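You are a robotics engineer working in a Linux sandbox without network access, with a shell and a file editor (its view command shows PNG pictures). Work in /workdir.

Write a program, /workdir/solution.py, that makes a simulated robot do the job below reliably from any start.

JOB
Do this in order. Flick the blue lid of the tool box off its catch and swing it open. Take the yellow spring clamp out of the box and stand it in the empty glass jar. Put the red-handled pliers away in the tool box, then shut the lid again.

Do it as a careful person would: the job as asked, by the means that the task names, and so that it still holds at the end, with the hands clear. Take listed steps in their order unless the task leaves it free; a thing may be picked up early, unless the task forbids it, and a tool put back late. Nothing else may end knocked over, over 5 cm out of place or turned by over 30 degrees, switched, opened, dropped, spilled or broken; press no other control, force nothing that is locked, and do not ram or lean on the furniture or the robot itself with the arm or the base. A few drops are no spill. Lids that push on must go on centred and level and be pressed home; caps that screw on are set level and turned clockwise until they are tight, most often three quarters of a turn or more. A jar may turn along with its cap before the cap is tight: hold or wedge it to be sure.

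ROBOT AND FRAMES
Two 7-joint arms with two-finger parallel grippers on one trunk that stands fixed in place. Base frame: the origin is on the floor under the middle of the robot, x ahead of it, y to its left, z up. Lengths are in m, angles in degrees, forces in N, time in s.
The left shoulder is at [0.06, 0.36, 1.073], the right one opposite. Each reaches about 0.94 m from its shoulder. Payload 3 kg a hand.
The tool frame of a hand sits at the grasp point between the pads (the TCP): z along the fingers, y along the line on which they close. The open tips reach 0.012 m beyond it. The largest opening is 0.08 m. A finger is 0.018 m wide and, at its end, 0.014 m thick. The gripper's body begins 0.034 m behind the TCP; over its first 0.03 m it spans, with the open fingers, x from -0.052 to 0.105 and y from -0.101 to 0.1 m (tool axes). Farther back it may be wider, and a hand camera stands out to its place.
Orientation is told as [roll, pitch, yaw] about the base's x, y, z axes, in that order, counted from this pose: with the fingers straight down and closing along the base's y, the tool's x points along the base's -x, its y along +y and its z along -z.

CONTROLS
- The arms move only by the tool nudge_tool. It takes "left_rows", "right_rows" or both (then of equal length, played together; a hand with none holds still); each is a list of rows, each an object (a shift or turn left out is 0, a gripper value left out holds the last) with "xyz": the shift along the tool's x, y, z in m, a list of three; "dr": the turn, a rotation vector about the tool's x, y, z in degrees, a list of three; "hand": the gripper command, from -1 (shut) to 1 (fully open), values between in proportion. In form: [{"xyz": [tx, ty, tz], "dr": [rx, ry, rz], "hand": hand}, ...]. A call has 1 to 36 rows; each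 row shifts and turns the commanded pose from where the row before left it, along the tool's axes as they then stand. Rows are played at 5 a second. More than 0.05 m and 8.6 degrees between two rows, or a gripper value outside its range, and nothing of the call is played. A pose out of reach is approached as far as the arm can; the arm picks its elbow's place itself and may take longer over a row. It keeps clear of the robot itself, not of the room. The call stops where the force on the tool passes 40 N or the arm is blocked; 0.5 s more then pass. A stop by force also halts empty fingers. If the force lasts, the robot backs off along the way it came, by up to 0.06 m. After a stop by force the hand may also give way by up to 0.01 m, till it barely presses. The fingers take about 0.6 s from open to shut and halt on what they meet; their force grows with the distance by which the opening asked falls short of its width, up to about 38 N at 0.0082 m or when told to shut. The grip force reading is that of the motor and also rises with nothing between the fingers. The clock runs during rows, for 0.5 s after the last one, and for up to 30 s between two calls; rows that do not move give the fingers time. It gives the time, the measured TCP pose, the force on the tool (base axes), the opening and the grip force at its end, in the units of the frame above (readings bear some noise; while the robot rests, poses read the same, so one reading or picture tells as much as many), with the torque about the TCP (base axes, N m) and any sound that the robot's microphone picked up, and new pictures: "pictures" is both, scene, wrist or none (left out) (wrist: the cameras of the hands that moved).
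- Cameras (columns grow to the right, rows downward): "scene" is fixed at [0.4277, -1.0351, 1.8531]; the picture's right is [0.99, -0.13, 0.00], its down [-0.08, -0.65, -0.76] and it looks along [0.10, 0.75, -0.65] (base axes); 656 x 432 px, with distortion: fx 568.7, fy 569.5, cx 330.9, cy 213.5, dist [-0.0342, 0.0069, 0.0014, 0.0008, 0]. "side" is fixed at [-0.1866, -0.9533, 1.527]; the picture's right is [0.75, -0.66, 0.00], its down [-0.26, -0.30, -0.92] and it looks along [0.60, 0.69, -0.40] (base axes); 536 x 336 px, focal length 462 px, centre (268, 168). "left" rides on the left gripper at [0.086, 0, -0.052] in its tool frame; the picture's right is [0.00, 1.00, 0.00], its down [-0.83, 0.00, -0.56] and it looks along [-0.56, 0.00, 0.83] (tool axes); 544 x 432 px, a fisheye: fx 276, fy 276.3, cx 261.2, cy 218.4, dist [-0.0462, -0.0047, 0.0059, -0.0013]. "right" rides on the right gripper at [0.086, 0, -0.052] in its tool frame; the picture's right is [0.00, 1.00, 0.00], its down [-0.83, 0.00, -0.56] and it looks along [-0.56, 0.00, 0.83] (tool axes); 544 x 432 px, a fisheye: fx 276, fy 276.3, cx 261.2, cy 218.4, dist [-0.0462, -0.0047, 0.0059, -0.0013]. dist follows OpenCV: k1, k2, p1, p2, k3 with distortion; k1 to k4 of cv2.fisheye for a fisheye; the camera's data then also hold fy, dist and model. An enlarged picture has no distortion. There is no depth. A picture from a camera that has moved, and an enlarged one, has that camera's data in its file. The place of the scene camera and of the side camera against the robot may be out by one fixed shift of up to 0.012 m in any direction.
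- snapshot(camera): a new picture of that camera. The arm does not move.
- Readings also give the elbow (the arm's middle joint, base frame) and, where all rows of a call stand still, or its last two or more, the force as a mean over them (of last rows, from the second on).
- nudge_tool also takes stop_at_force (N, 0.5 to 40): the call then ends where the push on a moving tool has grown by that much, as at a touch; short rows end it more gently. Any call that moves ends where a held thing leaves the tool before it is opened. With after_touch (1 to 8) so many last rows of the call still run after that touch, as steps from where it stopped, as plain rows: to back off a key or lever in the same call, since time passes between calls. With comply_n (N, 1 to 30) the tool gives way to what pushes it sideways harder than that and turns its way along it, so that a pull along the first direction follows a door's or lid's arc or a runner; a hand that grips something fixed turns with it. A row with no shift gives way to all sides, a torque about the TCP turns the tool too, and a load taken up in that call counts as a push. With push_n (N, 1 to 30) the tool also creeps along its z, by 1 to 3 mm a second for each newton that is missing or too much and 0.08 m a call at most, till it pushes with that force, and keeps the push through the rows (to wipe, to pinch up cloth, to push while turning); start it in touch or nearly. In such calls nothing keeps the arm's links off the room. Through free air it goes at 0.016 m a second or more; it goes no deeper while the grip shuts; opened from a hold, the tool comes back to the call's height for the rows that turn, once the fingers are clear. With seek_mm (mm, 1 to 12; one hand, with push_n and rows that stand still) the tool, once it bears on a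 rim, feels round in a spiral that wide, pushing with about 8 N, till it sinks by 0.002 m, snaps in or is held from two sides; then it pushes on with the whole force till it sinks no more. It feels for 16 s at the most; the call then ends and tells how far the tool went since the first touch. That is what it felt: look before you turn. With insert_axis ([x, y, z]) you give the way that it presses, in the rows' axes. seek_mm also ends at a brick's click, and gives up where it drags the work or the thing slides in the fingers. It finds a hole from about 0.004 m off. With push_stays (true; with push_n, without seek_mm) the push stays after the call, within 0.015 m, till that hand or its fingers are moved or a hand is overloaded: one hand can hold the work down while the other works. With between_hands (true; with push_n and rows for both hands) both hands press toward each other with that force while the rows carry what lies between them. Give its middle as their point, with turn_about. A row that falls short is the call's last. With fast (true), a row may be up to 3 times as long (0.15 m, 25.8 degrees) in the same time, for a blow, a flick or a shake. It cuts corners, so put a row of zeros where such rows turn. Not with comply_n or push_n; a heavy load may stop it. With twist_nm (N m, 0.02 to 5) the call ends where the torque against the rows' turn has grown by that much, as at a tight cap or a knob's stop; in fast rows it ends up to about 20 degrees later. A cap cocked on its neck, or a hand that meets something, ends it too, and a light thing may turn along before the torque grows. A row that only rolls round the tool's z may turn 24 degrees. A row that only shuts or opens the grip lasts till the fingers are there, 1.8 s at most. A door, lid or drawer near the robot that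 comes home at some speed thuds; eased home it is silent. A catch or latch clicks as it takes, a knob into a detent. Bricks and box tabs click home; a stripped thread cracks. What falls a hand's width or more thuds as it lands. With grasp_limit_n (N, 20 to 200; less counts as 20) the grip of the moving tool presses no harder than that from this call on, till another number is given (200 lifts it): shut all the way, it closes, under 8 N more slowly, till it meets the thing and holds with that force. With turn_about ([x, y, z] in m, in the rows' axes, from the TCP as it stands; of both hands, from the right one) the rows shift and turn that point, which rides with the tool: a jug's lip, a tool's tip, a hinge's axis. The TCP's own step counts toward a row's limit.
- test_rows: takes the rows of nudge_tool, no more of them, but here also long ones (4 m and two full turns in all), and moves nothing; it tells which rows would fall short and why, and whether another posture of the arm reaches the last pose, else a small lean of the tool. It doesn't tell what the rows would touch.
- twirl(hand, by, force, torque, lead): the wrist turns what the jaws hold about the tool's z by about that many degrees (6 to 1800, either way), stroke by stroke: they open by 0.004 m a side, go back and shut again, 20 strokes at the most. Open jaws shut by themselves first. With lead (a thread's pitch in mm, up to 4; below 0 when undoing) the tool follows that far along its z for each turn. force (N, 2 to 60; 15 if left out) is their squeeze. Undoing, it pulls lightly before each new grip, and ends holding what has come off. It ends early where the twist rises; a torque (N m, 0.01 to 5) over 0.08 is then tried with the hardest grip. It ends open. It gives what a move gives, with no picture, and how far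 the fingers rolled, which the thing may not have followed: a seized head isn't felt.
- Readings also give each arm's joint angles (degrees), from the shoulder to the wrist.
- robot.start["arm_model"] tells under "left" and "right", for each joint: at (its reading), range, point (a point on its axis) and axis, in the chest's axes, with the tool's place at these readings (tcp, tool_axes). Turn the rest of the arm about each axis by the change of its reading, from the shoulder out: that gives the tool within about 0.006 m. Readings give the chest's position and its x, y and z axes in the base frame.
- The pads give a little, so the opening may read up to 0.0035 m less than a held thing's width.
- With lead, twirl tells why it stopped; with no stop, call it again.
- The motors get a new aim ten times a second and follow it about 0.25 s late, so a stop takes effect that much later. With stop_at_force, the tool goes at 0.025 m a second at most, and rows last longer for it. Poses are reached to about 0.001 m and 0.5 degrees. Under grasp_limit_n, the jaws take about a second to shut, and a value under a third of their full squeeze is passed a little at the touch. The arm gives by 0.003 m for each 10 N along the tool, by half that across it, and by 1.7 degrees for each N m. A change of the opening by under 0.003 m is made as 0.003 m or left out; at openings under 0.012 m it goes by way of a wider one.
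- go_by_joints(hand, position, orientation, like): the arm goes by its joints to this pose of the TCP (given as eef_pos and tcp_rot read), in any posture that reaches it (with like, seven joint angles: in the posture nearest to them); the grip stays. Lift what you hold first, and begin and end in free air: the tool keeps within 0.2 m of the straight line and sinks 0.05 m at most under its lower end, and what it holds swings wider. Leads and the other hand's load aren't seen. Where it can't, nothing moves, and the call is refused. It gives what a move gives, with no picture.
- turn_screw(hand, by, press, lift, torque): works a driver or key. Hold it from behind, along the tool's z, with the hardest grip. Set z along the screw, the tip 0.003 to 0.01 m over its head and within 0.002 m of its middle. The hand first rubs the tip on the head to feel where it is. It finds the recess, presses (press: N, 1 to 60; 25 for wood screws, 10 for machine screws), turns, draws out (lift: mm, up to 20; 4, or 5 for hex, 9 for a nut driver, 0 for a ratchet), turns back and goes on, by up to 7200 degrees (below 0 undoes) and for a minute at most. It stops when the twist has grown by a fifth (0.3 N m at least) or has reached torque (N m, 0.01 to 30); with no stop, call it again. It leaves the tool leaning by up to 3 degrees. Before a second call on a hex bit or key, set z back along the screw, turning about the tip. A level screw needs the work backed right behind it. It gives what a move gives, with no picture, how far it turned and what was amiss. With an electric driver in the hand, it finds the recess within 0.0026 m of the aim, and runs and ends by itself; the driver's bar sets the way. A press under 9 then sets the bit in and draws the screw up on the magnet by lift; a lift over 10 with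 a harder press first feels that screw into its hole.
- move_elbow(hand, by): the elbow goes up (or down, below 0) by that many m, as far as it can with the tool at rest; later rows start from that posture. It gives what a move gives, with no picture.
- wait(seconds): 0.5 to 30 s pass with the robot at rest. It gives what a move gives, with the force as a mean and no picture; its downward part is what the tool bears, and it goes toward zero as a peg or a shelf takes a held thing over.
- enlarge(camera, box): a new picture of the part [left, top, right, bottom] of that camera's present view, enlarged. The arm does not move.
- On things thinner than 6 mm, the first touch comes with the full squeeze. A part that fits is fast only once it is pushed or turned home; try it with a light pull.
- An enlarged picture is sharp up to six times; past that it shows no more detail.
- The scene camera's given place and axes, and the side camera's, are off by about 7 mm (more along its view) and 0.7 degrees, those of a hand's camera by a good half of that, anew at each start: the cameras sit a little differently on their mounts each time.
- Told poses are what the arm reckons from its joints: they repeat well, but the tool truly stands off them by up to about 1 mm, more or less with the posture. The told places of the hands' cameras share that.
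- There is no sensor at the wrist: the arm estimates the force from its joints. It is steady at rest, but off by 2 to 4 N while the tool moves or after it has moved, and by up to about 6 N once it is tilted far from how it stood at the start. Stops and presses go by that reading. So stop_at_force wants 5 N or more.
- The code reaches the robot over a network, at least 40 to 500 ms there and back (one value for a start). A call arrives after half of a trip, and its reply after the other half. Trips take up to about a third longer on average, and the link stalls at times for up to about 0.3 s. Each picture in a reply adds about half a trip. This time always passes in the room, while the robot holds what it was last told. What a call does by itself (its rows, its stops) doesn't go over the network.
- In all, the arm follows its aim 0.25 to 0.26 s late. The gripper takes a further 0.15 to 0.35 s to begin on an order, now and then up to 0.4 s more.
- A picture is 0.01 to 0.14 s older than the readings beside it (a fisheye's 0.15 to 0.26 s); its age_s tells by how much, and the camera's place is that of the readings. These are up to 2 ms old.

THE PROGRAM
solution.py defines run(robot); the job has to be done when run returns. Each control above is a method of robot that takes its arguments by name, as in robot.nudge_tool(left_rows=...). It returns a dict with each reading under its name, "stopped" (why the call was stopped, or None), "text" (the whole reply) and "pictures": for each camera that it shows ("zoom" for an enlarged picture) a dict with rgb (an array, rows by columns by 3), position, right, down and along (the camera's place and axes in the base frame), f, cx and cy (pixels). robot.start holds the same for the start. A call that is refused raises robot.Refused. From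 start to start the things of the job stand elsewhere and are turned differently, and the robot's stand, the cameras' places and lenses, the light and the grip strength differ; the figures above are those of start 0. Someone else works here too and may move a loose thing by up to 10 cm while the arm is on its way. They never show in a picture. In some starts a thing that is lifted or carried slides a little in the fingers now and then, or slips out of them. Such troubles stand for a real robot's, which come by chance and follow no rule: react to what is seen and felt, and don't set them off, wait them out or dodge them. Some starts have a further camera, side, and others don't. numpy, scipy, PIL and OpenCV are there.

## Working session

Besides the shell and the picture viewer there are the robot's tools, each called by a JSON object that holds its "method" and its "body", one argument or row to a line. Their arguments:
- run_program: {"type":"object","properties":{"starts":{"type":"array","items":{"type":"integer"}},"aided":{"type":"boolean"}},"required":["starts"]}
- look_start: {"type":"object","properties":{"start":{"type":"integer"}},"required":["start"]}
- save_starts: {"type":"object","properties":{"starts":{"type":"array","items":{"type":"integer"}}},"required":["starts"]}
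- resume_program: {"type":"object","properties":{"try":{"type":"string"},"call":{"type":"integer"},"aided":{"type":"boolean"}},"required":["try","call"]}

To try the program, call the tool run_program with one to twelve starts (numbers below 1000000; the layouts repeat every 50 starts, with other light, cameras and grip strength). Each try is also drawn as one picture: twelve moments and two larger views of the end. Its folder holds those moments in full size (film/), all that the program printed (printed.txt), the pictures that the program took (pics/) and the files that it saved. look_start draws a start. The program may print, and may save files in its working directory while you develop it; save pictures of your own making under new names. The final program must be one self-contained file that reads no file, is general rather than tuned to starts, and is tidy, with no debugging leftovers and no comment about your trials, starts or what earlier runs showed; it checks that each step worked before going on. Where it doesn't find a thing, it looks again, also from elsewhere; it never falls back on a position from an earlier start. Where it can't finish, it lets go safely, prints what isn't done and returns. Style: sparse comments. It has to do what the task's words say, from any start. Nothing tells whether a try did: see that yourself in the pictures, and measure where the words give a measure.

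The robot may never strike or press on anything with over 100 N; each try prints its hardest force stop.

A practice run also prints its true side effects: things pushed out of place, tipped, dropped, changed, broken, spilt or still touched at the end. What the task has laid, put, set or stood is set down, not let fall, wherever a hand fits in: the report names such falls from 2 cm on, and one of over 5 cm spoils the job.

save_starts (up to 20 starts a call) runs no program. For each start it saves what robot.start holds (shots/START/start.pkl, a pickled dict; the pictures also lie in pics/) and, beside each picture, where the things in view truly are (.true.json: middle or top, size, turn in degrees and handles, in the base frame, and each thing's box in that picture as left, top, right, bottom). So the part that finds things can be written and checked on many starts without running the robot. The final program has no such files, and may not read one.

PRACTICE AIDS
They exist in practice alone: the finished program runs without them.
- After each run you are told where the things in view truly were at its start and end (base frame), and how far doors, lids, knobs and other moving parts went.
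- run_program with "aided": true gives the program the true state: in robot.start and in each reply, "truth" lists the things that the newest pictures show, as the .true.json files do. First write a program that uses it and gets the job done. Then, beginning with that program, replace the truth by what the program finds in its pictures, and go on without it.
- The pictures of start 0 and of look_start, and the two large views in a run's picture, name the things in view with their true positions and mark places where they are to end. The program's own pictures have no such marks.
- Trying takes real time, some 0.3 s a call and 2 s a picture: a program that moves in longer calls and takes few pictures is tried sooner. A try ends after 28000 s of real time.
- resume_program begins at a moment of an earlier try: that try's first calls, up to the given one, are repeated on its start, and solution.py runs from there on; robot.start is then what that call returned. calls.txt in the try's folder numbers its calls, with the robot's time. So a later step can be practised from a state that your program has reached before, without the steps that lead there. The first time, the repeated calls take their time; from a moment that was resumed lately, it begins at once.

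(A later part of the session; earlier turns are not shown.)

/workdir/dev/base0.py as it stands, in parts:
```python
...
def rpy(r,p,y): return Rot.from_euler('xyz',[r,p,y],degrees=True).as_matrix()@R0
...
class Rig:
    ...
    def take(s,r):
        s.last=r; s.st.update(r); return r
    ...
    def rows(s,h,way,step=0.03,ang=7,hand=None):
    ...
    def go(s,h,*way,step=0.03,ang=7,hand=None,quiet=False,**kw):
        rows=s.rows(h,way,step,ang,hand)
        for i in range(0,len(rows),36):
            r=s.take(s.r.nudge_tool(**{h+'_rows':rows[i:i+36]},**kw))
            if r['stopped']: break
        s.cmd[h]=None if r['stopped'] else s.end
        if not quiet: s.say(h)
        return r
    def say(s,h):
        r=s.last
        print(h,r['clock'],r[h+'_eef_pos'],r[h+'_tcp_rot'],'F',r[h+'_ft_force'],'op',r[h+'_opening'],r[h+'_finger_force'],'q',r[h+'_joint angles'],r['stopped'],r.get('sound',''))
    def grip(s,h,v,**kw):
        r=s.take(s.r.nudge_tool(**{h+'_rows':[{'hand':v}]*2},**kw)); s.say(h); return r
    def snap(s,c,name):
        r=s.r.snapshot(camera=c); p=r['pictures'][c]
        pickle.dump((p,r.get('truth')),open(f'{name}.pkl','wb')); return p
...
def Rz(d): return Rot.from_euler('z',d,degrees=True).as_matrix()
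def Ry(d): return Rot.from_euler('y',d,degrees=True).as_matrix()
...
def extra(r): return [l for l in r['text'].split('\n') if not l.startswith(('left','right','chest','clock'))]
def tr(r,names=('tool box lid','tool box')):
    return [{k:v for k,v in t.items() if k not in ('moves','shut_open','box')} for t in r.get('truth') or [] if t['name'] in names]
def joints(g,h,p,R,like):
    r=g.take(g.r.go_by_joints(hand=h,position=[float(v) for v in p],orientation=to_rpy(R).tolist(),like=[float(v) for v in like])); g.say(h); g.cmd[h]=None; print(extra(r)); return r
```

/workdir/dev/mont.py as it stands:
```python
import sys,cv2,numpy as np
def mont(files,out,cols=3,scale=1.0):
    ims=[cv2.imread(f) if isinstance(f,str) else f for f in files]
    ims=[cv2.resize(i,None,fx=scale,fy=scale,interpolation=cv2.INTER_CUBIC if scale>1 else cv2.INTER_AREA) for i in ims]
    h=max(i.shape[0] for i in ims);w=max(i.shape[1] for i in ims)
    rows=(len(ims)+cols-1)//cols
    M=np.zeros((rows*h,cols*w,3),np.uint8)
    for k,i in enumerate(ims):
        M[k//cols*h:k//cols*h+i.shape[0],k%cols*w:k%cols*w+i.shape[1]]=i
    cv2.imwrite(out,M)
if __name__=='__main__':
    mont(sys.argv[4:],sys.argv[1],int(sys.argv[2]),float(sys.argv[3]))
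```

View /workdir/pics/m.png

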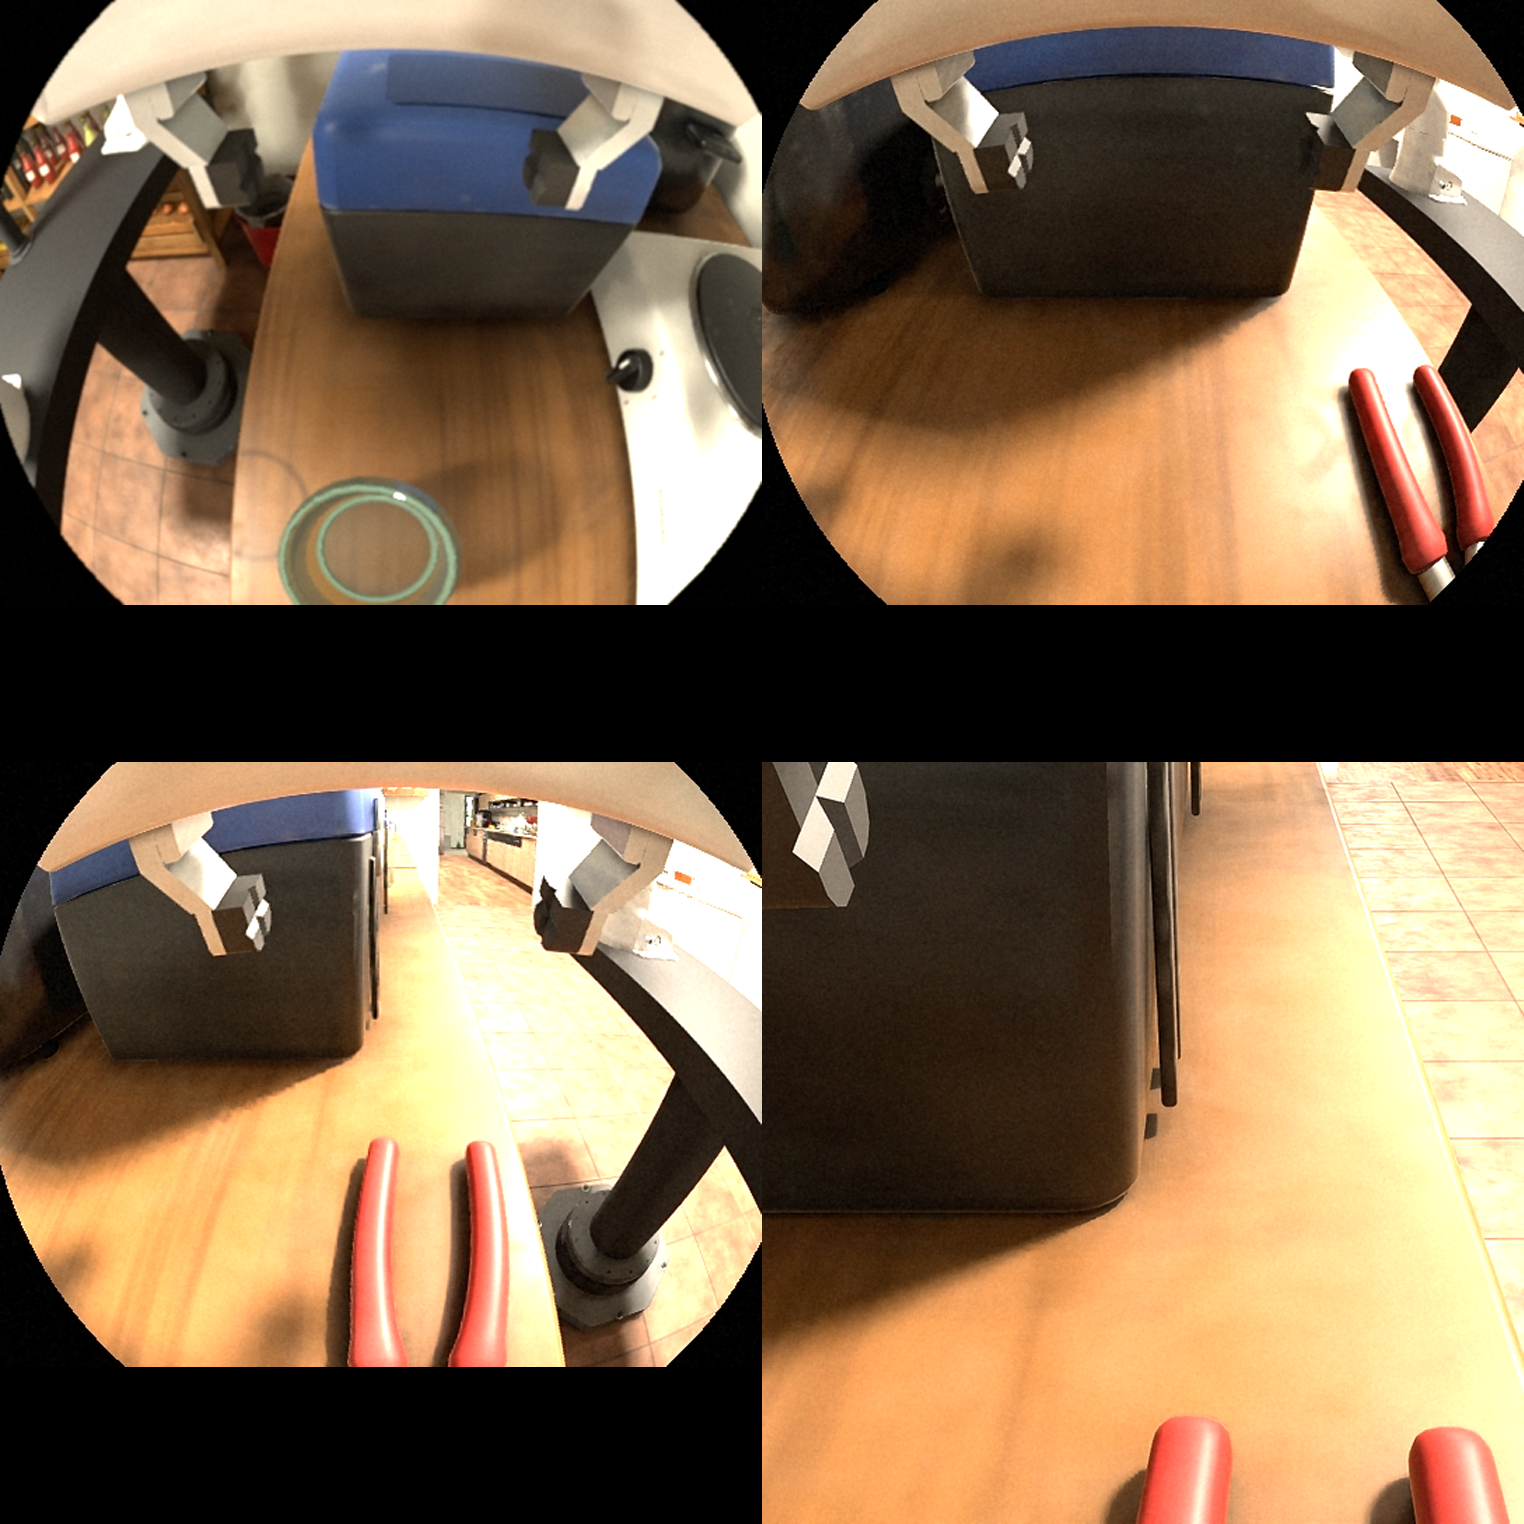

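```bash
cd /workdir; cat > dev/e6.py <<'E'
def run(robot):
    g=Rig(robot)
    lid=[t for t in robot.start['truth'] if t['name']=='tool box lid'][0]
    o=np.array(lid['handles'][0])-[0.573,0,0.95]
    R=rpy(0,-90,0)@Rz(-90)
    print('cam side',R[:,0])
    R=rpy(0,-90,0)@Rz(90)
    print('cam side',R[:,0])
    if R[1,0]>0: R=R@Rz(180)
    R=Rz(20)@R
    joints(g,'right',o+[0.5,-0.1,1.1],R,[45,20,0,130,-128,70,-100 if (R@Rz(-90))[2,0]<0 else 70])
    g.go('right',(o+[0.5,0.02,0.95],R),hand=-0.3)
    g.go('right',(o+[0.55,0.02,0.95],R))
    g.go('right',(o+[0.5615,0.02,0.95],R),step=0.004)
    g.grip('right',-1)
    L=Rz(-35)@rpy(0,-50,0)
    for y in (0.2,0.17,0.14,0.11,0.08):
        print(y,robot.test_rows(left_rows=g.rows('left',[(o+[0.47,0.25,1.1],Rz(-35)@rpy(0,-20,0)),(o+[0.5,0.25,0.9],L),(o+[0.56,y,0.9],L)],step=1,ang=90))['text'])
    L=rpy(0,-90,0)@Rz(-90); 
    if L[1,0]<0: L=L@Rz(180)
    L=Rz(-25)@Ry(25)@L
    for y in (0.2,0.17,0.14,0.11,0.08,0.05):
        print(y,robot.test_rows(left_rows=g.rows('left',[(o+[0.47,0.25,1.1],Rz(-35)@rpy(0,-20,0)),(o+[0.5,0.25,0.9],L),(o+[0.56,y,0.9],L)],step=1,ang=90))['text'])
    g.snap('scene','a'); g.snap('left','a');g.snap('side','a')
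E
cat dev/base0.py dev/e6.py > solution.py
```

```text
(no output)
```

{"method": "run_program", "body": {
  "starts": [0],
  "aided": true
}}

```text
start 0: the program ran to its end; ended at 21 s after 19 calls; force stops 0; side effects: tool box lid is still touched; picture: runs/009_start0/film.png
truly, at the start (base frame, m): tool box lid middle [0.679, 0.0, 0.987], turned to -0.0 degrees (shut 0.0, open 105.0); preserving jar middle [0.61, -0.373, 0.876], turned -143.0 degrees; pliers middle [0.56, 0.346, 0.828], turned 86.0 degrees; cheese safe right door middle [0.439, 0.57, 1.3], turned to 0.0 degrees (shut 0.0, open 95.0)
truly, at the end (base frame, m): tool box lid middle [0.679, 0.0, 0.987], turned to -0.0 degrees (shut 0.0, open 105.0); preserving jar middle [0.61, -0.373, 0.876], turned -143.0 degrees; pliers middle [0.56, 0.346, 0.828], turned 86.0 degrees; tool box middle [0.68, 0.0, 0.881], turned -90.0 degrees; slow cooker heat dial middle [0.833, 0.09, 0.872], turned to 210.0 degrees (shut 210.0, open 0.0); jam table spoon drawer middle [0.759, -0.092, 0.715], slid to 0.0 (shut 0.0, open 0.352); left hot plate heat dial middle [0.793, -0.265, 0.863], turned to 210.0 degrees (shut 210.0, open 0.0); jam table lid drawer middle [0.759, 0.271, 0.715], slid to 0.0 (shut 0.0, open 0.352); cheese safe right door middle [0.439, 0.57, 1.3], turned to 0.0 degrees (shut 0.0, open 95.0); slow cooker lid middle [0.963, 0.09, 1.025], turned -90.0 degrees; slow cooker middle [0.963, 0.09, 0.91], turned -90.0 degrees
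truly, parts that move: tool box lid turns from 0 (shut) to 105 (open) degrees: -0 at the start, -0 to -0 on the way, -0 at the end; cheese safe right door turns from 0 (shut) to 95 (open) degrees: 0 at the start, 0 to 0 on the way, 0 at the end; left hot plate heat dial turns from 210 (shut) to 0 (open) degrees: 210 at the start, 210 to 210 on the way, 210 at the end; slow cooker heat dial turns from 210 (shut) to 0 (open) degrees: 210 at the start, 210 to 210 on the way, 210 at the end; jam table spoon drawer slides from 0 (shut) to 352 (open) mm: 0 at the start, 0 to 0 on the way, 0 at the end; jam table lid drawer slides from 0 (shut) to 352 (open) mm: 0 at the start, 0 to 0 on the way, 0 at the end
cam side [-4.93038066e-32 -1.00000000e+00 -2.22044605e-16]
cam side [-4.93038066e-32  1.00000000e+00 -2.22044605e-16]
right 4.8 [0.5006, -0.1004, 1.0999] [-89.8, 0.0, 110.0] F [0.8, 2.7, 3.1] op 0.0801 0.0 q [34.9, -19.1, -1.1, 154.0, -160.7, 46.4, 76.1] None 
[]
right 7.3 [0.4998, 0.0212, 0.95] [-89.9, 0.0, 109.9] F [-0.2, 0.7, 4.3] op 0.0286 0.0 q [41.7, 14.8, 7.5, 142.4, -149.1, 70.9, 76.8] None 
right 8.8 [0.5499, 0.0201, 0.9507] [-90.0, 0.0, 109.8] F [-1.1, 2.6, 3.6] op 0.0286 0.1 q [38.9, 18.6, 5.3, 135.7, -153.8, 67.3, 77.4] None 
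right 10.4 [0.561, 0.0204, 0.9505] [-90.0, 0.0, 109.9] F [-1.0, 2.9, 4.2] op 0.0286 0.1 q [38.3, 19.5, 4.9, 134.1, -154.8, 66.4, 77.6] None 
right 12.6 [0.561, 0.0208, 0.9506] [-90.0, 0.0, 109.9] F [-0.6, 2.7, 5.2] op 0.0077 38.2 q [38.3, 19.6, 4.9, 134.0, -154.7, 66.4, 77.5] None 
0.2 every row is in reach
0.17 every row is in reach
0.14 every row is in reach
0.11 every row is in reach
0.08 every row is in reach
0.2 every row is in reach
0.17 left hand would fall short: row 4 (row 4: joint 5, 7 at its end (1 is at the shoulder); short by 0.05 m and 1.0 degrees; no clear posture reaches the last pose from here; it does with the tool turned by [6.0, 14.0, 0.0] degrees about the base axes)
0.14 left hand would fall short: row 4 (row 4: joint 5, 7 at its end (1 is at the shoulder); short by 0.105 m and 1.0 degrees; no clear posture reaches the last pose from here; it does with the tool turned by [6.0, 14.0, 0.0] degrees about the base axes)
0.11 left hand would fall short: row 4 (row 4: joint 5, 7 at its end (1 is at the shoulder); short by 0.134 m and 1.0 degrees; no clear posture reaches the last pose from here; it does with the tool turned by [6.0, 14.0, 0.0] degrees about the base axes)
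0.08 left hand would fall short: row 4 (row 4: joint 5, 7 at its end (1 is at the shoulder); short by 0.169 m and 1.0 degrees; no clear posture reaches the last pose from here; it does with the tool turned by [6.0, 14.0, 0.0] degrees about the base axes)
0.05 left hand would fall short: row 4 (row 4: joint 5, 7 at its end (1 is at the shoulder); short by 0.199 m and 1.0 degrees; another posture of the arm reaches the last pose)
```

```bash
cd /workdir; d=$(ls -d runs/* | tail -1); cat $d/printed.txt; python3 dev/mont.py pics/m.png 2 1.4 $(ls $d/pics/*.png | grep -v 000_)
```

```text
cam side [-4.93038066e-32 -1.00000000e+00 -2.22044605e-16]
cam side [-4.93038066e-32  1.00000000e+00 -2.22044605e-16]
right 4.8 [0.5006, -0.1004, 1.0999] [-89.8, 0.0, 110.0] F [0.8, 2.7, 3.1] op 0.0801 0.0 q [34.9, -19.1, -1.1, 154.0, -160.7, 46.4, 76.1] None 
[]
right 7.3 [0.4998, 0.0212, 0.95] [-89.9, 0.0, 109.9] F [-0.2, 0.7, 4.3] op 0.0286 0.0 q [41.7, 14.8, 7.5, 142.4, -149.1, 70.9, 76.8] None 
right 8.8 [0.5499, 0.0201, 0.9507] [-90.0, 0.0, 109.8] F [-1.1, 2.6, 3.6] op 0.0286 0.1 q [38.9, 18.6, 5.3, 135.7, -153.8, 67.3, 77.4] None 
right 10.4 [0.561, 0.0204, 0.9505] [-90.0, 0.0, 109.9] F [-1.0, 2.9, 4.2] op 0.0286 0.1 q [38.3, 19.5, 4.9, 134.1, -154.8, 66.4, 77.6] None 
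right 12.6 [0.561, 0.0208, 0.9506] [-90.0, 0.0, 109.9] F [-0.6, 2.7, 5.2] op 0.0077 38.2 q [38.3, 19.6, 4.9, 134.0, -154.7, 66.4, 77.5] None 
0.2 every row is in reach
0.17 every row is in reach
0.14 every row is in reach
0.11 every row is in reach
0.08 every row is in reach
0.2 every row is in reach
0.17 left hand would fall short: row 4 (row 4: joint 5, 7 at its end (1 is at the shoulder); short by 0.05 m and 1.0 degrees; no clear posture reaches the last pose from here; it does with the tool turned by [6.0, 14.0, 0.0] degrees about the base axes)
0.14 left hand would fall short: row 4 (row 4: joint 5, 7 at its end (1 is at the shoulder); short by 0.105 m and 1.0 degrees; no clear posture reaches the last pose from here; it does with the tool turned by [6.0, 14.0, 0.0] degrees about the base axes)
0.11 left hand would fall short: row 4 (row 4: joint 5, 7 at its end (1 is at the shoulder); short by 0.134 m and 1.0 degrees; no clear posture reaches the last pose from here; it does with the tool turned by [6.0, 14.0, 0.0] degrees about the base axes)
0.08 left hand would fall short: row 4 (row 4: joint 5, 7 at its end (1 is at the shoulder); short by 0.169 m and 1.0 degrees; no clear posture reaches the last pose from here; it does with the tool turned by [6.0, 14.0, 0.0] degrees about the base axes)
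0.05 left hand would fall short: row 4 (row 4: joint 5, 7 at its end (1 is at the shoulder); short by 0.199 m and 1.0 degrees; another posture of the arm reaches the last pose)
```

View /workdir/pics/m.png

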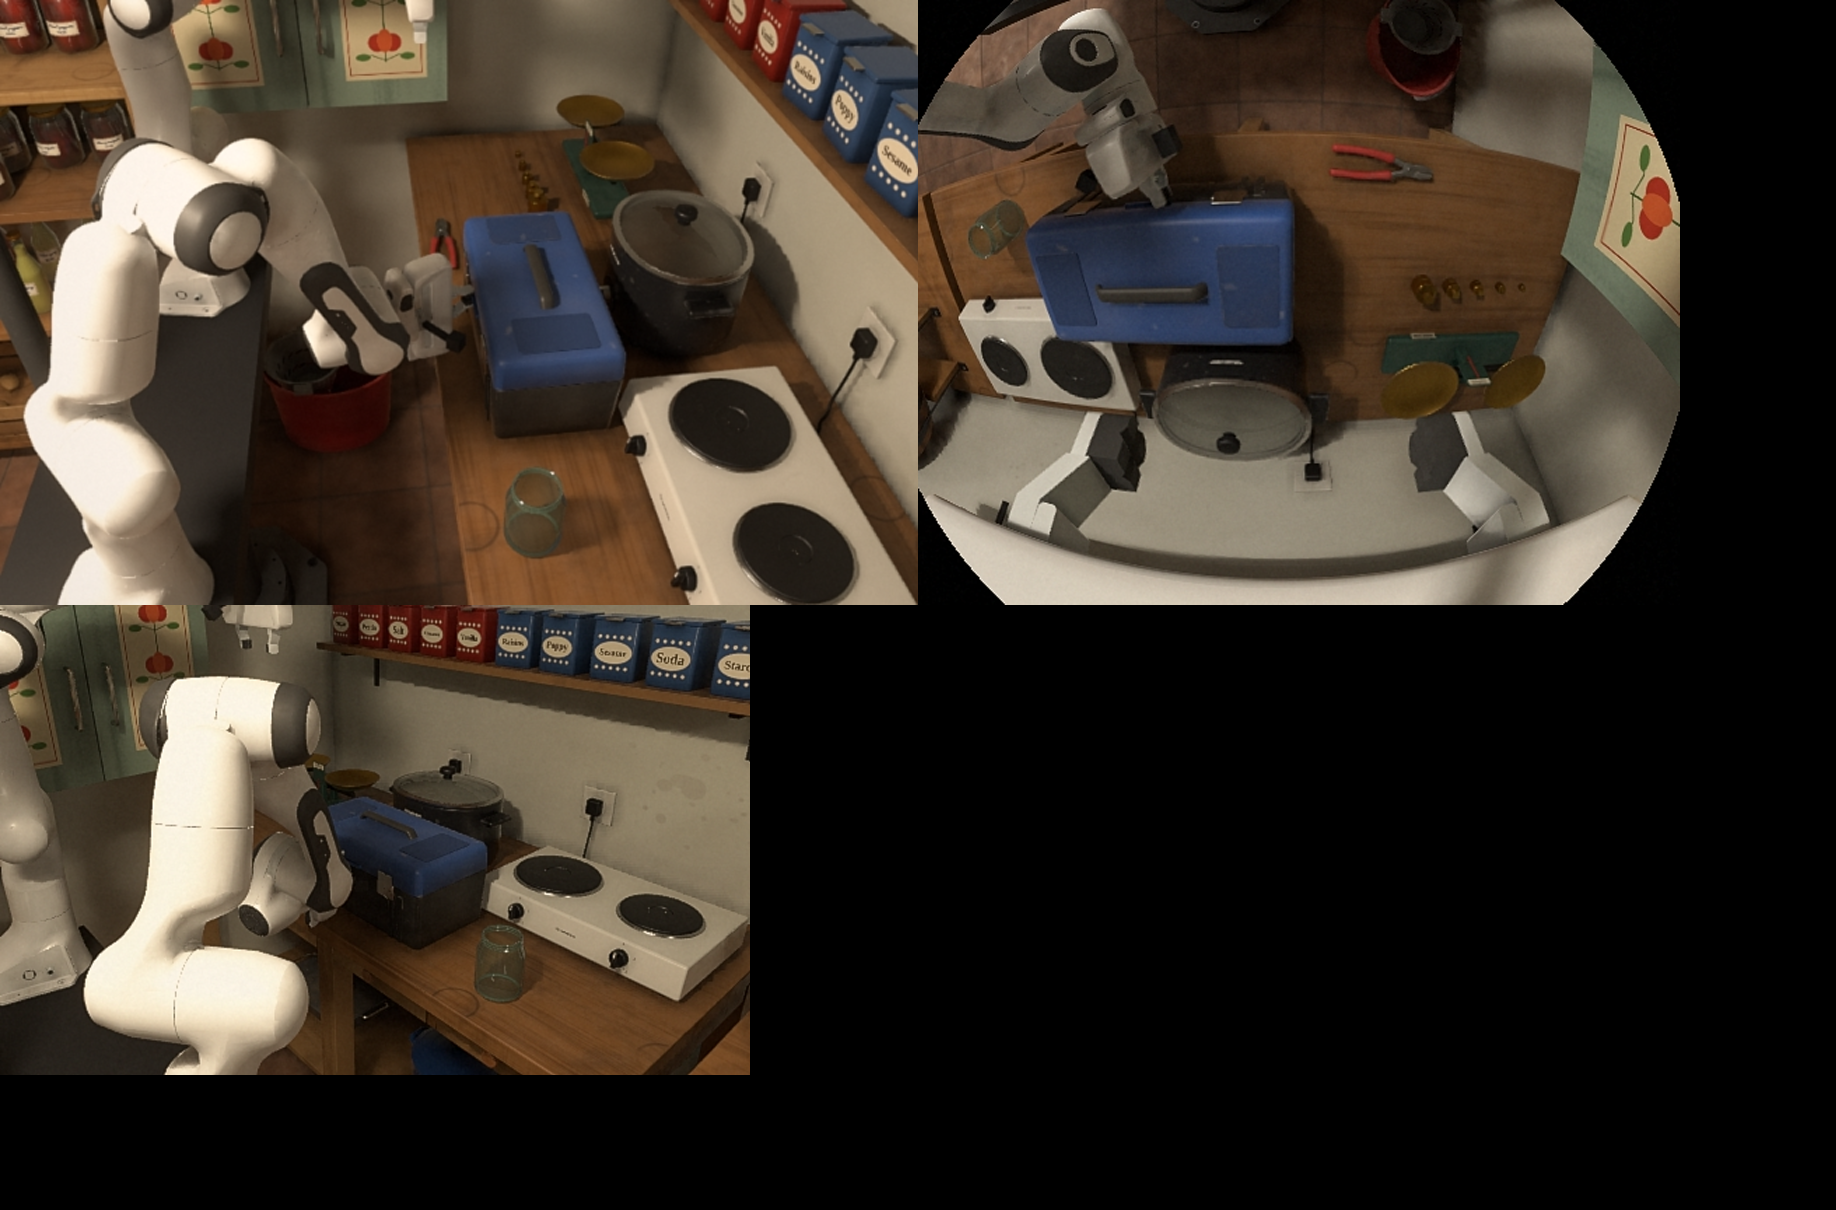

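```bash
cd /workdir; cat > dev/e7.py <<'E'
def run(robot):
    g=Rig(robot)
    lid=[t for t in robot.start['truth'] if t['name']=='tool box lid'][0]
    o=np.array(lid['handles'][0])-[0.573,0,0.95]
    R=Rz(20)@rpy(0,-90,0)@Rz(-90)
    joints(g,'right',o+[0.5,-0.1,1.1],R,[45,20,0,130,-128,70,70])
    g.go('right',(o+[0.5,0.02,0.95],R),hand=-0.3)
    g.go('right',(o+[0.55,0.02,0.95],R))
    g.go('right',(o+[0.5615,0.02,0.95],R),step=0.004)
    g.grip('right',-1)
    L=Rz(-30)@Ry(15)@rpy(0,-90,0)@Rz(90)
    joints(g,'left',o+[0.47,0.22,1.1],L,[35,-10,0,150,-150,50,-170])
    g.go('left',(o+[0.52,0.17,0.92],L),hand=-1)
    g.go('left',(o+[0.55,0.10,0.915],L),step=0.01)
    g.snap('scene','a')
    for x in (0.556,0.559,0.562,0.565,0.568):
        r=g.go('left',(o+[x,0.10,0.915],L),step=0.002); g.say('right')
    print(tr(robot.snapshot(camera='scene')))
    piv=o+np.array([0.786,0,0.944]); p,_=g.cmd['right']
    for a in [0.5,1,1.5,2,2.5,3,4,6]:
        r=g.go('right',(piv+Ry(a)@(p-piv),Ry(a)@R),step=0.002); g.say('left')
        print(extra(r))
        if a in (2,4,6): print(tr(robot.snapshot(camera='scene')))
E
cat dev/base0.py dev/e7.py > solution.py
```

```text
(no output)
```

{"method": "run_program", "body": {
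  "starts": [0],
  "aided": true
}}

```text
start 0: the program ran to its end; ended at 82 s after 30 calls; force stops 0; side effects: cheese safe left is still touched; tool box lid is still touched; picture: runs/010_start0/film.png
truly, at the start (base frame, m): tool box lid middle [0.679, 0.0, 0.987], turned to -0.0 degrees (shut 0.0, open 105.0); preserving jar middle [0.61, -0.373, 0.876], turned -143.0 degrees; pliers middle [0.56, 0.346, 0.828], turned 86.0 degrees; cheese safe right door middle [0.439, 0.57, 1.3], turned to 0.0 degrees (shut 0.0, open 95.0)
truly, at the end (base frame, m): tool box lid middle [0.684, 0.001, 0.997], turned to 0.1 degrees (shut 0.0, open 105.0); preserving jar middle [0.61, -0.373, 0.876], turned -143.0 degrees; pliers middle [0.56, 0.346, 0.828], turned 86.0 degrees; tool box middle [0.673, 0.001, 0.892], turned -89.0 degrees; slow cooker heat dial middle [0.833, 0.09, 0.872], turned to 210.0 degrees (shut 210.0, open 0.0); jam table spoon drawer middle [0.759, -0.092, 0.715], slid to 0.0 (shut 0.0, open 0.352); left hot plate heat dial middle [0.793, -0.265, 0.863], turned to 210.0 degrees (shut 210.0, open 0.0); jam table lid drawer middle [0.759, 0.271, 0.715], slid to 0.0 (shut 0.0, open 0.352); slow cooker lid middle [0.963, 0.09, 1.025], turned -90.0 degrees; slow cooker middle [0.963, 0.09, 0.91], turned -90.0 degrees; 500 g brass weight middle [0.78, 0.452, 0.847], turned -90.0 degrees
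truly, parts that move: tool box lid turns from 0 (shut) to 105 (open) degrees: -0 at the start, -0 to 0.1 on the way, 0.1 at the end; cheese safe right door turns from 0 (shut) to 95 (open) degrees: 0 at the start, 0 to 0 on the way, 0 at the end; left hot plate heat dial turns from 210 (shut) to 0 (open) degrees: 210 at the start, 210 to 210 on the way, 210 at the end; slow cooker heat dial turns from 210 (shut) to 0 (open) degrees: 210 at the start, 210 to 210 on the way, 210 at the end; jam table spoon drawer slides from 0 (shut) to 352 (open) mm: 0 at the start, 0 to 0 on the way, 0 at the end; jam table lid drawer slides from 0 (shut) to 352 (open) mm: 0 at the start, 0 to 0 on the way, 0 at the end
0.0, 0.99], 'handles': [[0.573, -0.001, 0.956]], 'axis': [0.0, 1.0, 0.0], 'pivot': [0.786, 0.0, 0.944], 'now': 0.1}, {'name': 'tool box', 'centre': [0.678, 0.0, 0.884], 'size': [0.4, 0.208, 0.123], 'yaw': -90.0, 'tilt': 1, 'foot_top_z': [0.82, 0.948]}]
right 75.0 [0.5611, 0.021, 0.9591] [-87.6, -0.9, 109.8] F [1.6, 1.8, -7.5] op 0.0077 38.4 q [37.7, 17.6, 5.2, 133.5, -153.8, 61.7, 77.1] None 
left 75.0 [0.5709, 0.1539, 1.0454] [80.5, -12.7, -102.6] F [-0.4, 0.3, 0.0] op 0.0 28.3 q [94.2, -22.9, -72.2, 146.9, -163.8, 45.2, 70.9] None 
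['the left forearm leant on something, up to 23 N', 'hardest press of base, trunk or arm so far: 45 N', 'stops so far: 8']
right 76.3 [0.5613, 0.0204, 0.9607] [-87.0, -1.1, 110.0] F [1.5, 2.1, -7.9] op 0.0077 37.7 q [37.5, 17.2, 5.2, 133.5, -154.0, 60.6, 77.2] None 
left 76.3 [0.5709, 0.1539, 1.0454] [80.5, -12.7, -102.6] F [-0.3, 0.3, 0.0] op 0.0 28.5 q [94.2, -22.9, -72.2, 146.9, -163.8, 45.2, 70.9] None 
['the left forearm leant on something, up to 23 N', 'hardest press of base, trunk or arm so far: 45 N', 'stops so far: 8']
right 77.7 [0.5625, 0.0204, 0.9645] [-86.0, -1.4, 109.9] F [2.7, 2.7, -8.6] op 0.0077 38.2 q [37.2, 16.5, 5.2, 133.1, -153.8, 58.7, 77.0] None 
left 77.7 [0.571, 0.154, 1.0454] [80.5, -12.7, -102.6] F [-0.4, 0.3, 0.0] op 0.0 28.6 q [94.2, -22.9, -72.2, 146.9, -163.8, 45.2, 70.9] None 
['the left forearm leant on something, up to 22 N', 'hardest press of base, trunk or arm so far: 45 N', 'stops so far: 8']
[{'name': 'tool box lid', 'centre': [0.683, 0.0, 0.993], 'handles': [[0.575, -0.001, 0.963]], 'axis': [-0.01, 1.0, 0.0], 'pivot': [0.787, 0.001, 0.944], 'now': 0.1}, {'name': 'tool box', 'centre': [0.677, 0.0, 0.887], 'size': [0.4, 0.208, 0.123], 'yaw': -90.0, 'tilt': 4, 'foot_top_z': [0.82, 0.955]}]
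right 80.6 [0.5621, 0.0205, 0.974] [-84.0, -2.1, 110.1] F [0.7, 1.6, -8.1] op 0.0077 38.2 q [36.7, 14.6, 5.3, 132.7, -153.2, 54.3, 76.7] None 
left 80.6 [0.5713, 0.1539, 1.0458] [80.5, -12.7, -102.6] F [-0.6, 0.3, -0.3] op 0.0 28.5 q [94.2, -22.9, -72.2, 146.8, -163.8, 45.1, 70.9] None 
['the left forearm leant on something, up to 22 N', 'hardest press of base, trunk or arm so far: 45 N', 'stops so far: 8']
[{'name': 'tool box lid', 'centre': [0.684, 0.001, 0.997], 'handles': [[0.574, 0.0, 0.973]], 'axis': [-0.01, 1.0, 0.0], 'pivot': [0.785, 0.002, 0.943], 'now': 0.1}, {'name': 'tool box', 'centre': [0.673, 0.001, 0.892], 'size': [0.4, 0.208, 0.123], 'yaw': -89.0, 'tilt': 6, 'foot_top_z': [0.819, 0.965]}]
```

```bash
cd /workdir; d=$(ls -d runs/* | tail -1); sed 's/ q \[.*\]//' $d/printed.txt; python3 dev/mont.py pics/m.png 2 1.4 $(ls $d/pics/*.png | grep -v 000_ | tail -2)
```

```text
right 4.8 [0.5006, -0.1004, 1.0999] [-89.8, 0.0, 110.0] F [0.8, 2.7, 3.1] op 0.0801 0.0 None 
[]
right 7.3 [0.4998, 0.0212, 0.95] [-89.9, 0.0, 109.9] F [-0.2, 0.7, 4.3] op 0.0286 0.0 None 
right 8.8 [0.5499, 0.0201, 0.9507] [-90.0, 0.0, 109.8] F [-1.1, 2.6, 3.6] op 0.0286 0.1 None 
right 10.4 [0.561, 0.0204, 0.9505] [-90.0, 0.0, 109.9] F [-1.0, 2.9, 4.2] op 0.0286 0.1 None 
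right 12.6 [0.561, 0.0208, 0.9506] [-90.0, 0.0, 109.9] F [-0.6, 2.7, 5.2] op 0.0077 38.2 None 
left 16.8 [0.5916, 0.3129, 1.415] [64.7, -49.6, -42.2] F [0.1, 1.7, -0.1] op 0.0801 0.0 stopped (left hand): the arm was blocked (forearm on something outside); the commanded pose is now the measured one 
['the left forearm leant on something, up to 90 N', 'stops so far: 1', 'stopped (left hand): the arm was blocked (forearm on something outside); the commanded pose is now the measured one']
left 18.2 [0.5886, 0.3053, 1.3898] [68.0, -48.1, -48.0] F [0.9, 0.2, 0.8] op 0.0 28.2 stopped in row 3 (left hand): the arm was blocked; the commanded pose is now the measured one 
left 19.8 [0.5884, 0.2985, 1.3792] [69.2, -47.0, -50.2] F [0.7, 0.9, 0.7] op 0.0 28.2 stopped in row 3 (left hand): the arm was blocked (forearm on something outside); the commanded pose is now the measured one 
left 23.2 [0.5885, 0.291, 1.3639] [70.5, -46.0, -52.9] F [-0.2, 0.7, 0.5] op 0.0 28.2 stopped in row 9 (left hand): the arm was blocked (forearm on something outside); the commanded pose is now the measured one 
right 23.2 [0.5609, 0.0204, 0.9507] [-89.9, 0.0, 109.9] F [0.3, 3.9, 3.7] op 0.0077 38.8 stopped in row 9 (left hand): the arm was blocked (forearm on something outside); the commanded pose is now the measured one 
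left 26.8 [0.587, 0.281, 1.3437] [72.0, -43.9, -56.5] F [0.9, 0.4, 0.9] op 0.0 27.9 stopped in row 12 (left hand): the arm was blocked (forearm on something outside); the commanded pose is now the measured one 
right 26.8 [0.5608, 0.0204, 0.9507] [-89.9, 0.0, 109.9] F [0.8, 3.9, 3.7] op 0.0077 38.2 stopped in row 12 (left hand): the arm was blocked (forearm on something outside); the commanded pose is now the measured one 
left 64.7 [0.5726, 0.1549, 1.046] [80.5, -13.1, -102.4] F [-0.7, 0.8, 0.4] op 0.0 28.5 stopped in row 20 (left hand): the arm was blocked; the commanded pose is now the measured one 
right 64.7 [0.5597, 0.0204, 0.9504] [-90.0, 0.0, 109.9] F [0.0, 1.4, 3.3] op 0.0077 38.0 stopped in row 20 (left hand): the arm was blocked; the commanded pose is now the measured one 
left 66.0 [0.5713, 0.1543, 1.0465] [80.5, -13.0, -102.5] F [-0.9, 0.5, 0.2] op 0.0 28.1 stopped in row 2 (left hand): the arm was blocked (forearm on something outside); the commanded pose is now the measured one 
right 66.0 [0.5597, 0.0204, 0.9504] [-90.0, 0.0, 109.9] F [0.4, 1.3, 3.3] op 0.0077 38.5 stopped in row 2 (left hand): the arm was blocked (forearm on something outside); the commanded pose is now the measured one 
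left 67.2 [0.5708, 0.1537, 1.0456] [80.6, -12.7, -102.6] F [-0.3, 0.3, -0.1] op 0.0 29.3 stopped in row 2 (left hand): the arm was blocked (forearm on something outside); the commanded pose is now the measured one 
right 67.2 [0.5596, 0.0203, 0.9504] [-90.0, 0.0, 109.9] F [0.6, 2.6, 3.4] op 0.0077 38.5 stopped in row 2 (left hand): the arm was blocked (forearm on something outside); the commanded pose is now the measured one 
[{'name': 'tool box lid', 'centre': [0.678, 0.0, 0.987], 'handles': [[0.572, -0.001, 0.95]], 'axis': [0.0, 1.0, 0.0], 'pivot': [0.785, 0.0, 0.944], 'now': -0.0}, {'name': 'tool box', 'centre': [0.679, 0.0, 0.881], 'size': [0.4, 0.208, 0.123], 'yaw': -90.0, 'tilt': 0, 'foot_top_z': [0.82, 0.943]}]
right 69.3 [0.5596, 0.0203, 0.9508] [-89.5, -0.2, 109.9] F [1.0, 2.7, -2.7] op 0.0077 38.2 None 
left 69.3 [0.5708, 0.1538, 1.0455] [80.5, -12.7, -102.6] F [-0.3, 0.3, 0.0] op 0.0 27.9 None 
['the left forearm leant on something, up to 26 N', 'hardest press of base, trunk or arm so far: 45 N', 'stops so far: 8']
right 70.6 [0.5603, 0.0205, 0.9529] [-88.9, -0.4, 109.8] F [1.9, 2.2, -7.5] op 0.0077 38.2 None 
left 70.6 [0.5709, 0.1539, 1.0454] [80.5, -12.7, -102.6] F [-0.4, 0.3, 0.0] op 0.0 28.7 None 
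['the left forearm leant on something, up to 24 N', 'hardest press of base, trunk or arm so far: 45 N', 'stops so far: 8']
right 71.8 [0.5604, 0.0202, 0.9547] [-88.5, -0.6, 109.9] F [1.4, 2.9, -7.1] op 0.0077 37.9 None 
left 71.8 [0.5709, 0.1539, 1.0454] [80.5, -12.7, -102.6] F [-0.4, 0.3, 0.1] op 0.0 28.5 None 
['the left forearm leant on something, up to 24 N', 'hardest press of base, trunk or arm so far: 45 N', 'stops so far: 8']
right 73.1 [0.5609, 0.0203, 0.9565] [-87.9, -0.7, 109.9] F [1.1, 2.1, -7.6] op 0.0077 38.2 None 
left 73.1 [0.5709, 0.1539, 1.0454] [80.5, -12.7, -102.6] F [-0.3, 0.3, 0.0] op 0.0 28.5 None 
['the left forearm leant on something, up to 24 N', 'hardest press of base, trunk or arm so far: 45 N', 'stops so far: 8']
[{'name': 'tool box lid', 'centre': [0.68, 0.0, 0.99], 'handles': [[0.573, -0.001, 0.956]], 'axis': [0.0, 1.0, 0.0], 'pivot': [0.786, 0.0, 0.944], 'now': 0.1}, {'name': 'tool box', 'centre': [0.678, 0.0, 0.884], 'size': [0.4, 0.208, 0.123], 'yaw': -90.0, 'tilt': 1, 'foot_top_z': [0.82, 0.948]}]
right 75.0 [0.5611, 0.021, 0.9591] [-87.6, -0.9, 109.8] F [1.6, 1.8, -7.5] op 0.0077 38.4 None 
left 75.0 [0.5709, 0.1539, 1.0454] [80.5, -12.7, -102.6] F [-0.4, 0.3, 0.0] op 0.0 28.3 None 
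['the left forearm leant on something, up to 23 N', 'hardest press of base, trunk or arm so far: 45 N', 'stops so far: 8']
right 76.3 [0.5613, 0.0204, 0.9607] [-87.0, -1.1, 110.0] F [1.5, 2.1, -7.9] op 0.0077 37.7 None 
left 76.3 [0.5709, 0.1539, 1.0454] [80.5, -12.7, -102.6] F [-0.3, 0.3, 0.0] op 0.0 28.5 None 
['the left forearm leant on something, up to 23 N', 'hardest press of base, trunk or arm so far: 45 N', 'stops so far: 8']
right 77.7 [0.5625, 0.0204, 0.9645] [-86.0, -1.4, 109.9] F [2.7, 2.7, -8.6] op 0.0077 38.2 None 
left 77.7 [0.571, 0.154, 1.0454] [80.5, -12.7, -102.6] F [-0.4, 0.3, 0.0] op 0.0 28.6 None 
['the left forearm leant on something, up to 22 N', 'hardest press of base, trunk or arm so far: 45 N', 'stops so far: 8']
[{'name': 'tool box lid', 'centre': [0.683, 0.0, 0.993], 'handles': [[0.575, -0.001, 0.963]], 'axis': [-0.01, 1.0, 0.0], 'pivot': [0.787, 0.001, 0.944], 'now': 0.1}, {'name': 'tool box', 'centre': [0.677, 0.0, 0.887], 'size': [0.4, 0.208, 0.123], 'yaw': -90.0, 'tilt': 4, 'foot_top_z': [0.82, 0.955]}]
right 80.6 [0.5621, 0.0205, 0.974] [-84.0, -2.1, 110.1] F [0.7, 1.6, -8.1] op 0.0077 38.2 None 
left 80.6 [0.5713, 0.1539, 1.0458] [80.5, -12.7, -102.6] F [-0.6, 0.3, -0.3] op 0.0 28.5 None 
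['the left forearm leant on something, up to 22 N', 'hardest press of base, trunk or arm so far: 45 N', 'stops so far: 8']
[{'name': 'tool box lid', 'centre': [0.684, 0.001, 0.997], 'handles': [[0.574, 0.0, 0.973]], 'axis': [-0.01, 1.0, 0.0], 'pivot': [0.785, 0.002, 0.943], 'now': 0.1}, {'name': 'tool box', 'centre': [0.673, 0.001, 0.892], 'size': [0.4, 0.208, 0.123], 'yaw': -89.0, 'tilt': 6, 'foot_top_z': [0.819, 0.965]}]
```

```bash
cd /workdir; cat > dev/e8.py <<'E'
def run(robot):
    g=Rig(robot)
    lid=[t for t in robot.start['truth'] if t['name']=='tool box lid'][0]
    o=np.array(lid['handles'][0])-[0.573,0,0.95]
    R=rpy(0,-90,0)@Rz(180)
    joints(g,'right',o+[0.5,-0.05,1.1],R,[45,20,0,130,-128,70,-19])
    for step in (0.05,0.1,0.15):
        g.go('right',(o+[0.53,0,0.96],R),(o+[0.53,0,0.885],R),hand=-1,quiet=True)
        g.go('right',(o+[0.556,0,0.885],R),quiet=True)
        g.go('right',(o+[0.566,0,0.885],R),step=0.004,quiet=True)
        if step==0.05: rows=[{'xyz':(R.T@[0.001,0,0.045]).tolist()}]*2
        if step==0.1: rows=[{'xyz':(R.T@[0.002,0,0.09]).tolist()}]
        if step==0.15: rows=[{'xyz':(R.T@[0.004,0,0.14]).tolist()}]
        r=g.take(robot.nudge_tool(right_rows=rows,fast=True)); g.cmd['right']=None
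        print(step,r['right_eef_pos'],r['right_ft_force'],extra(r))
        t=tr(robot.snapshot(camera='scene')); print([(x['centre'],x.get('now'),x.get('tilt')) for x in t])
        if t[0]['now']>1: break
        o=np.array(t[0]['pivot'])-[0.786,0,0.944]
E
cat dev/base0.py dev/e8.py > solution.py
```

```text
(no output)
```

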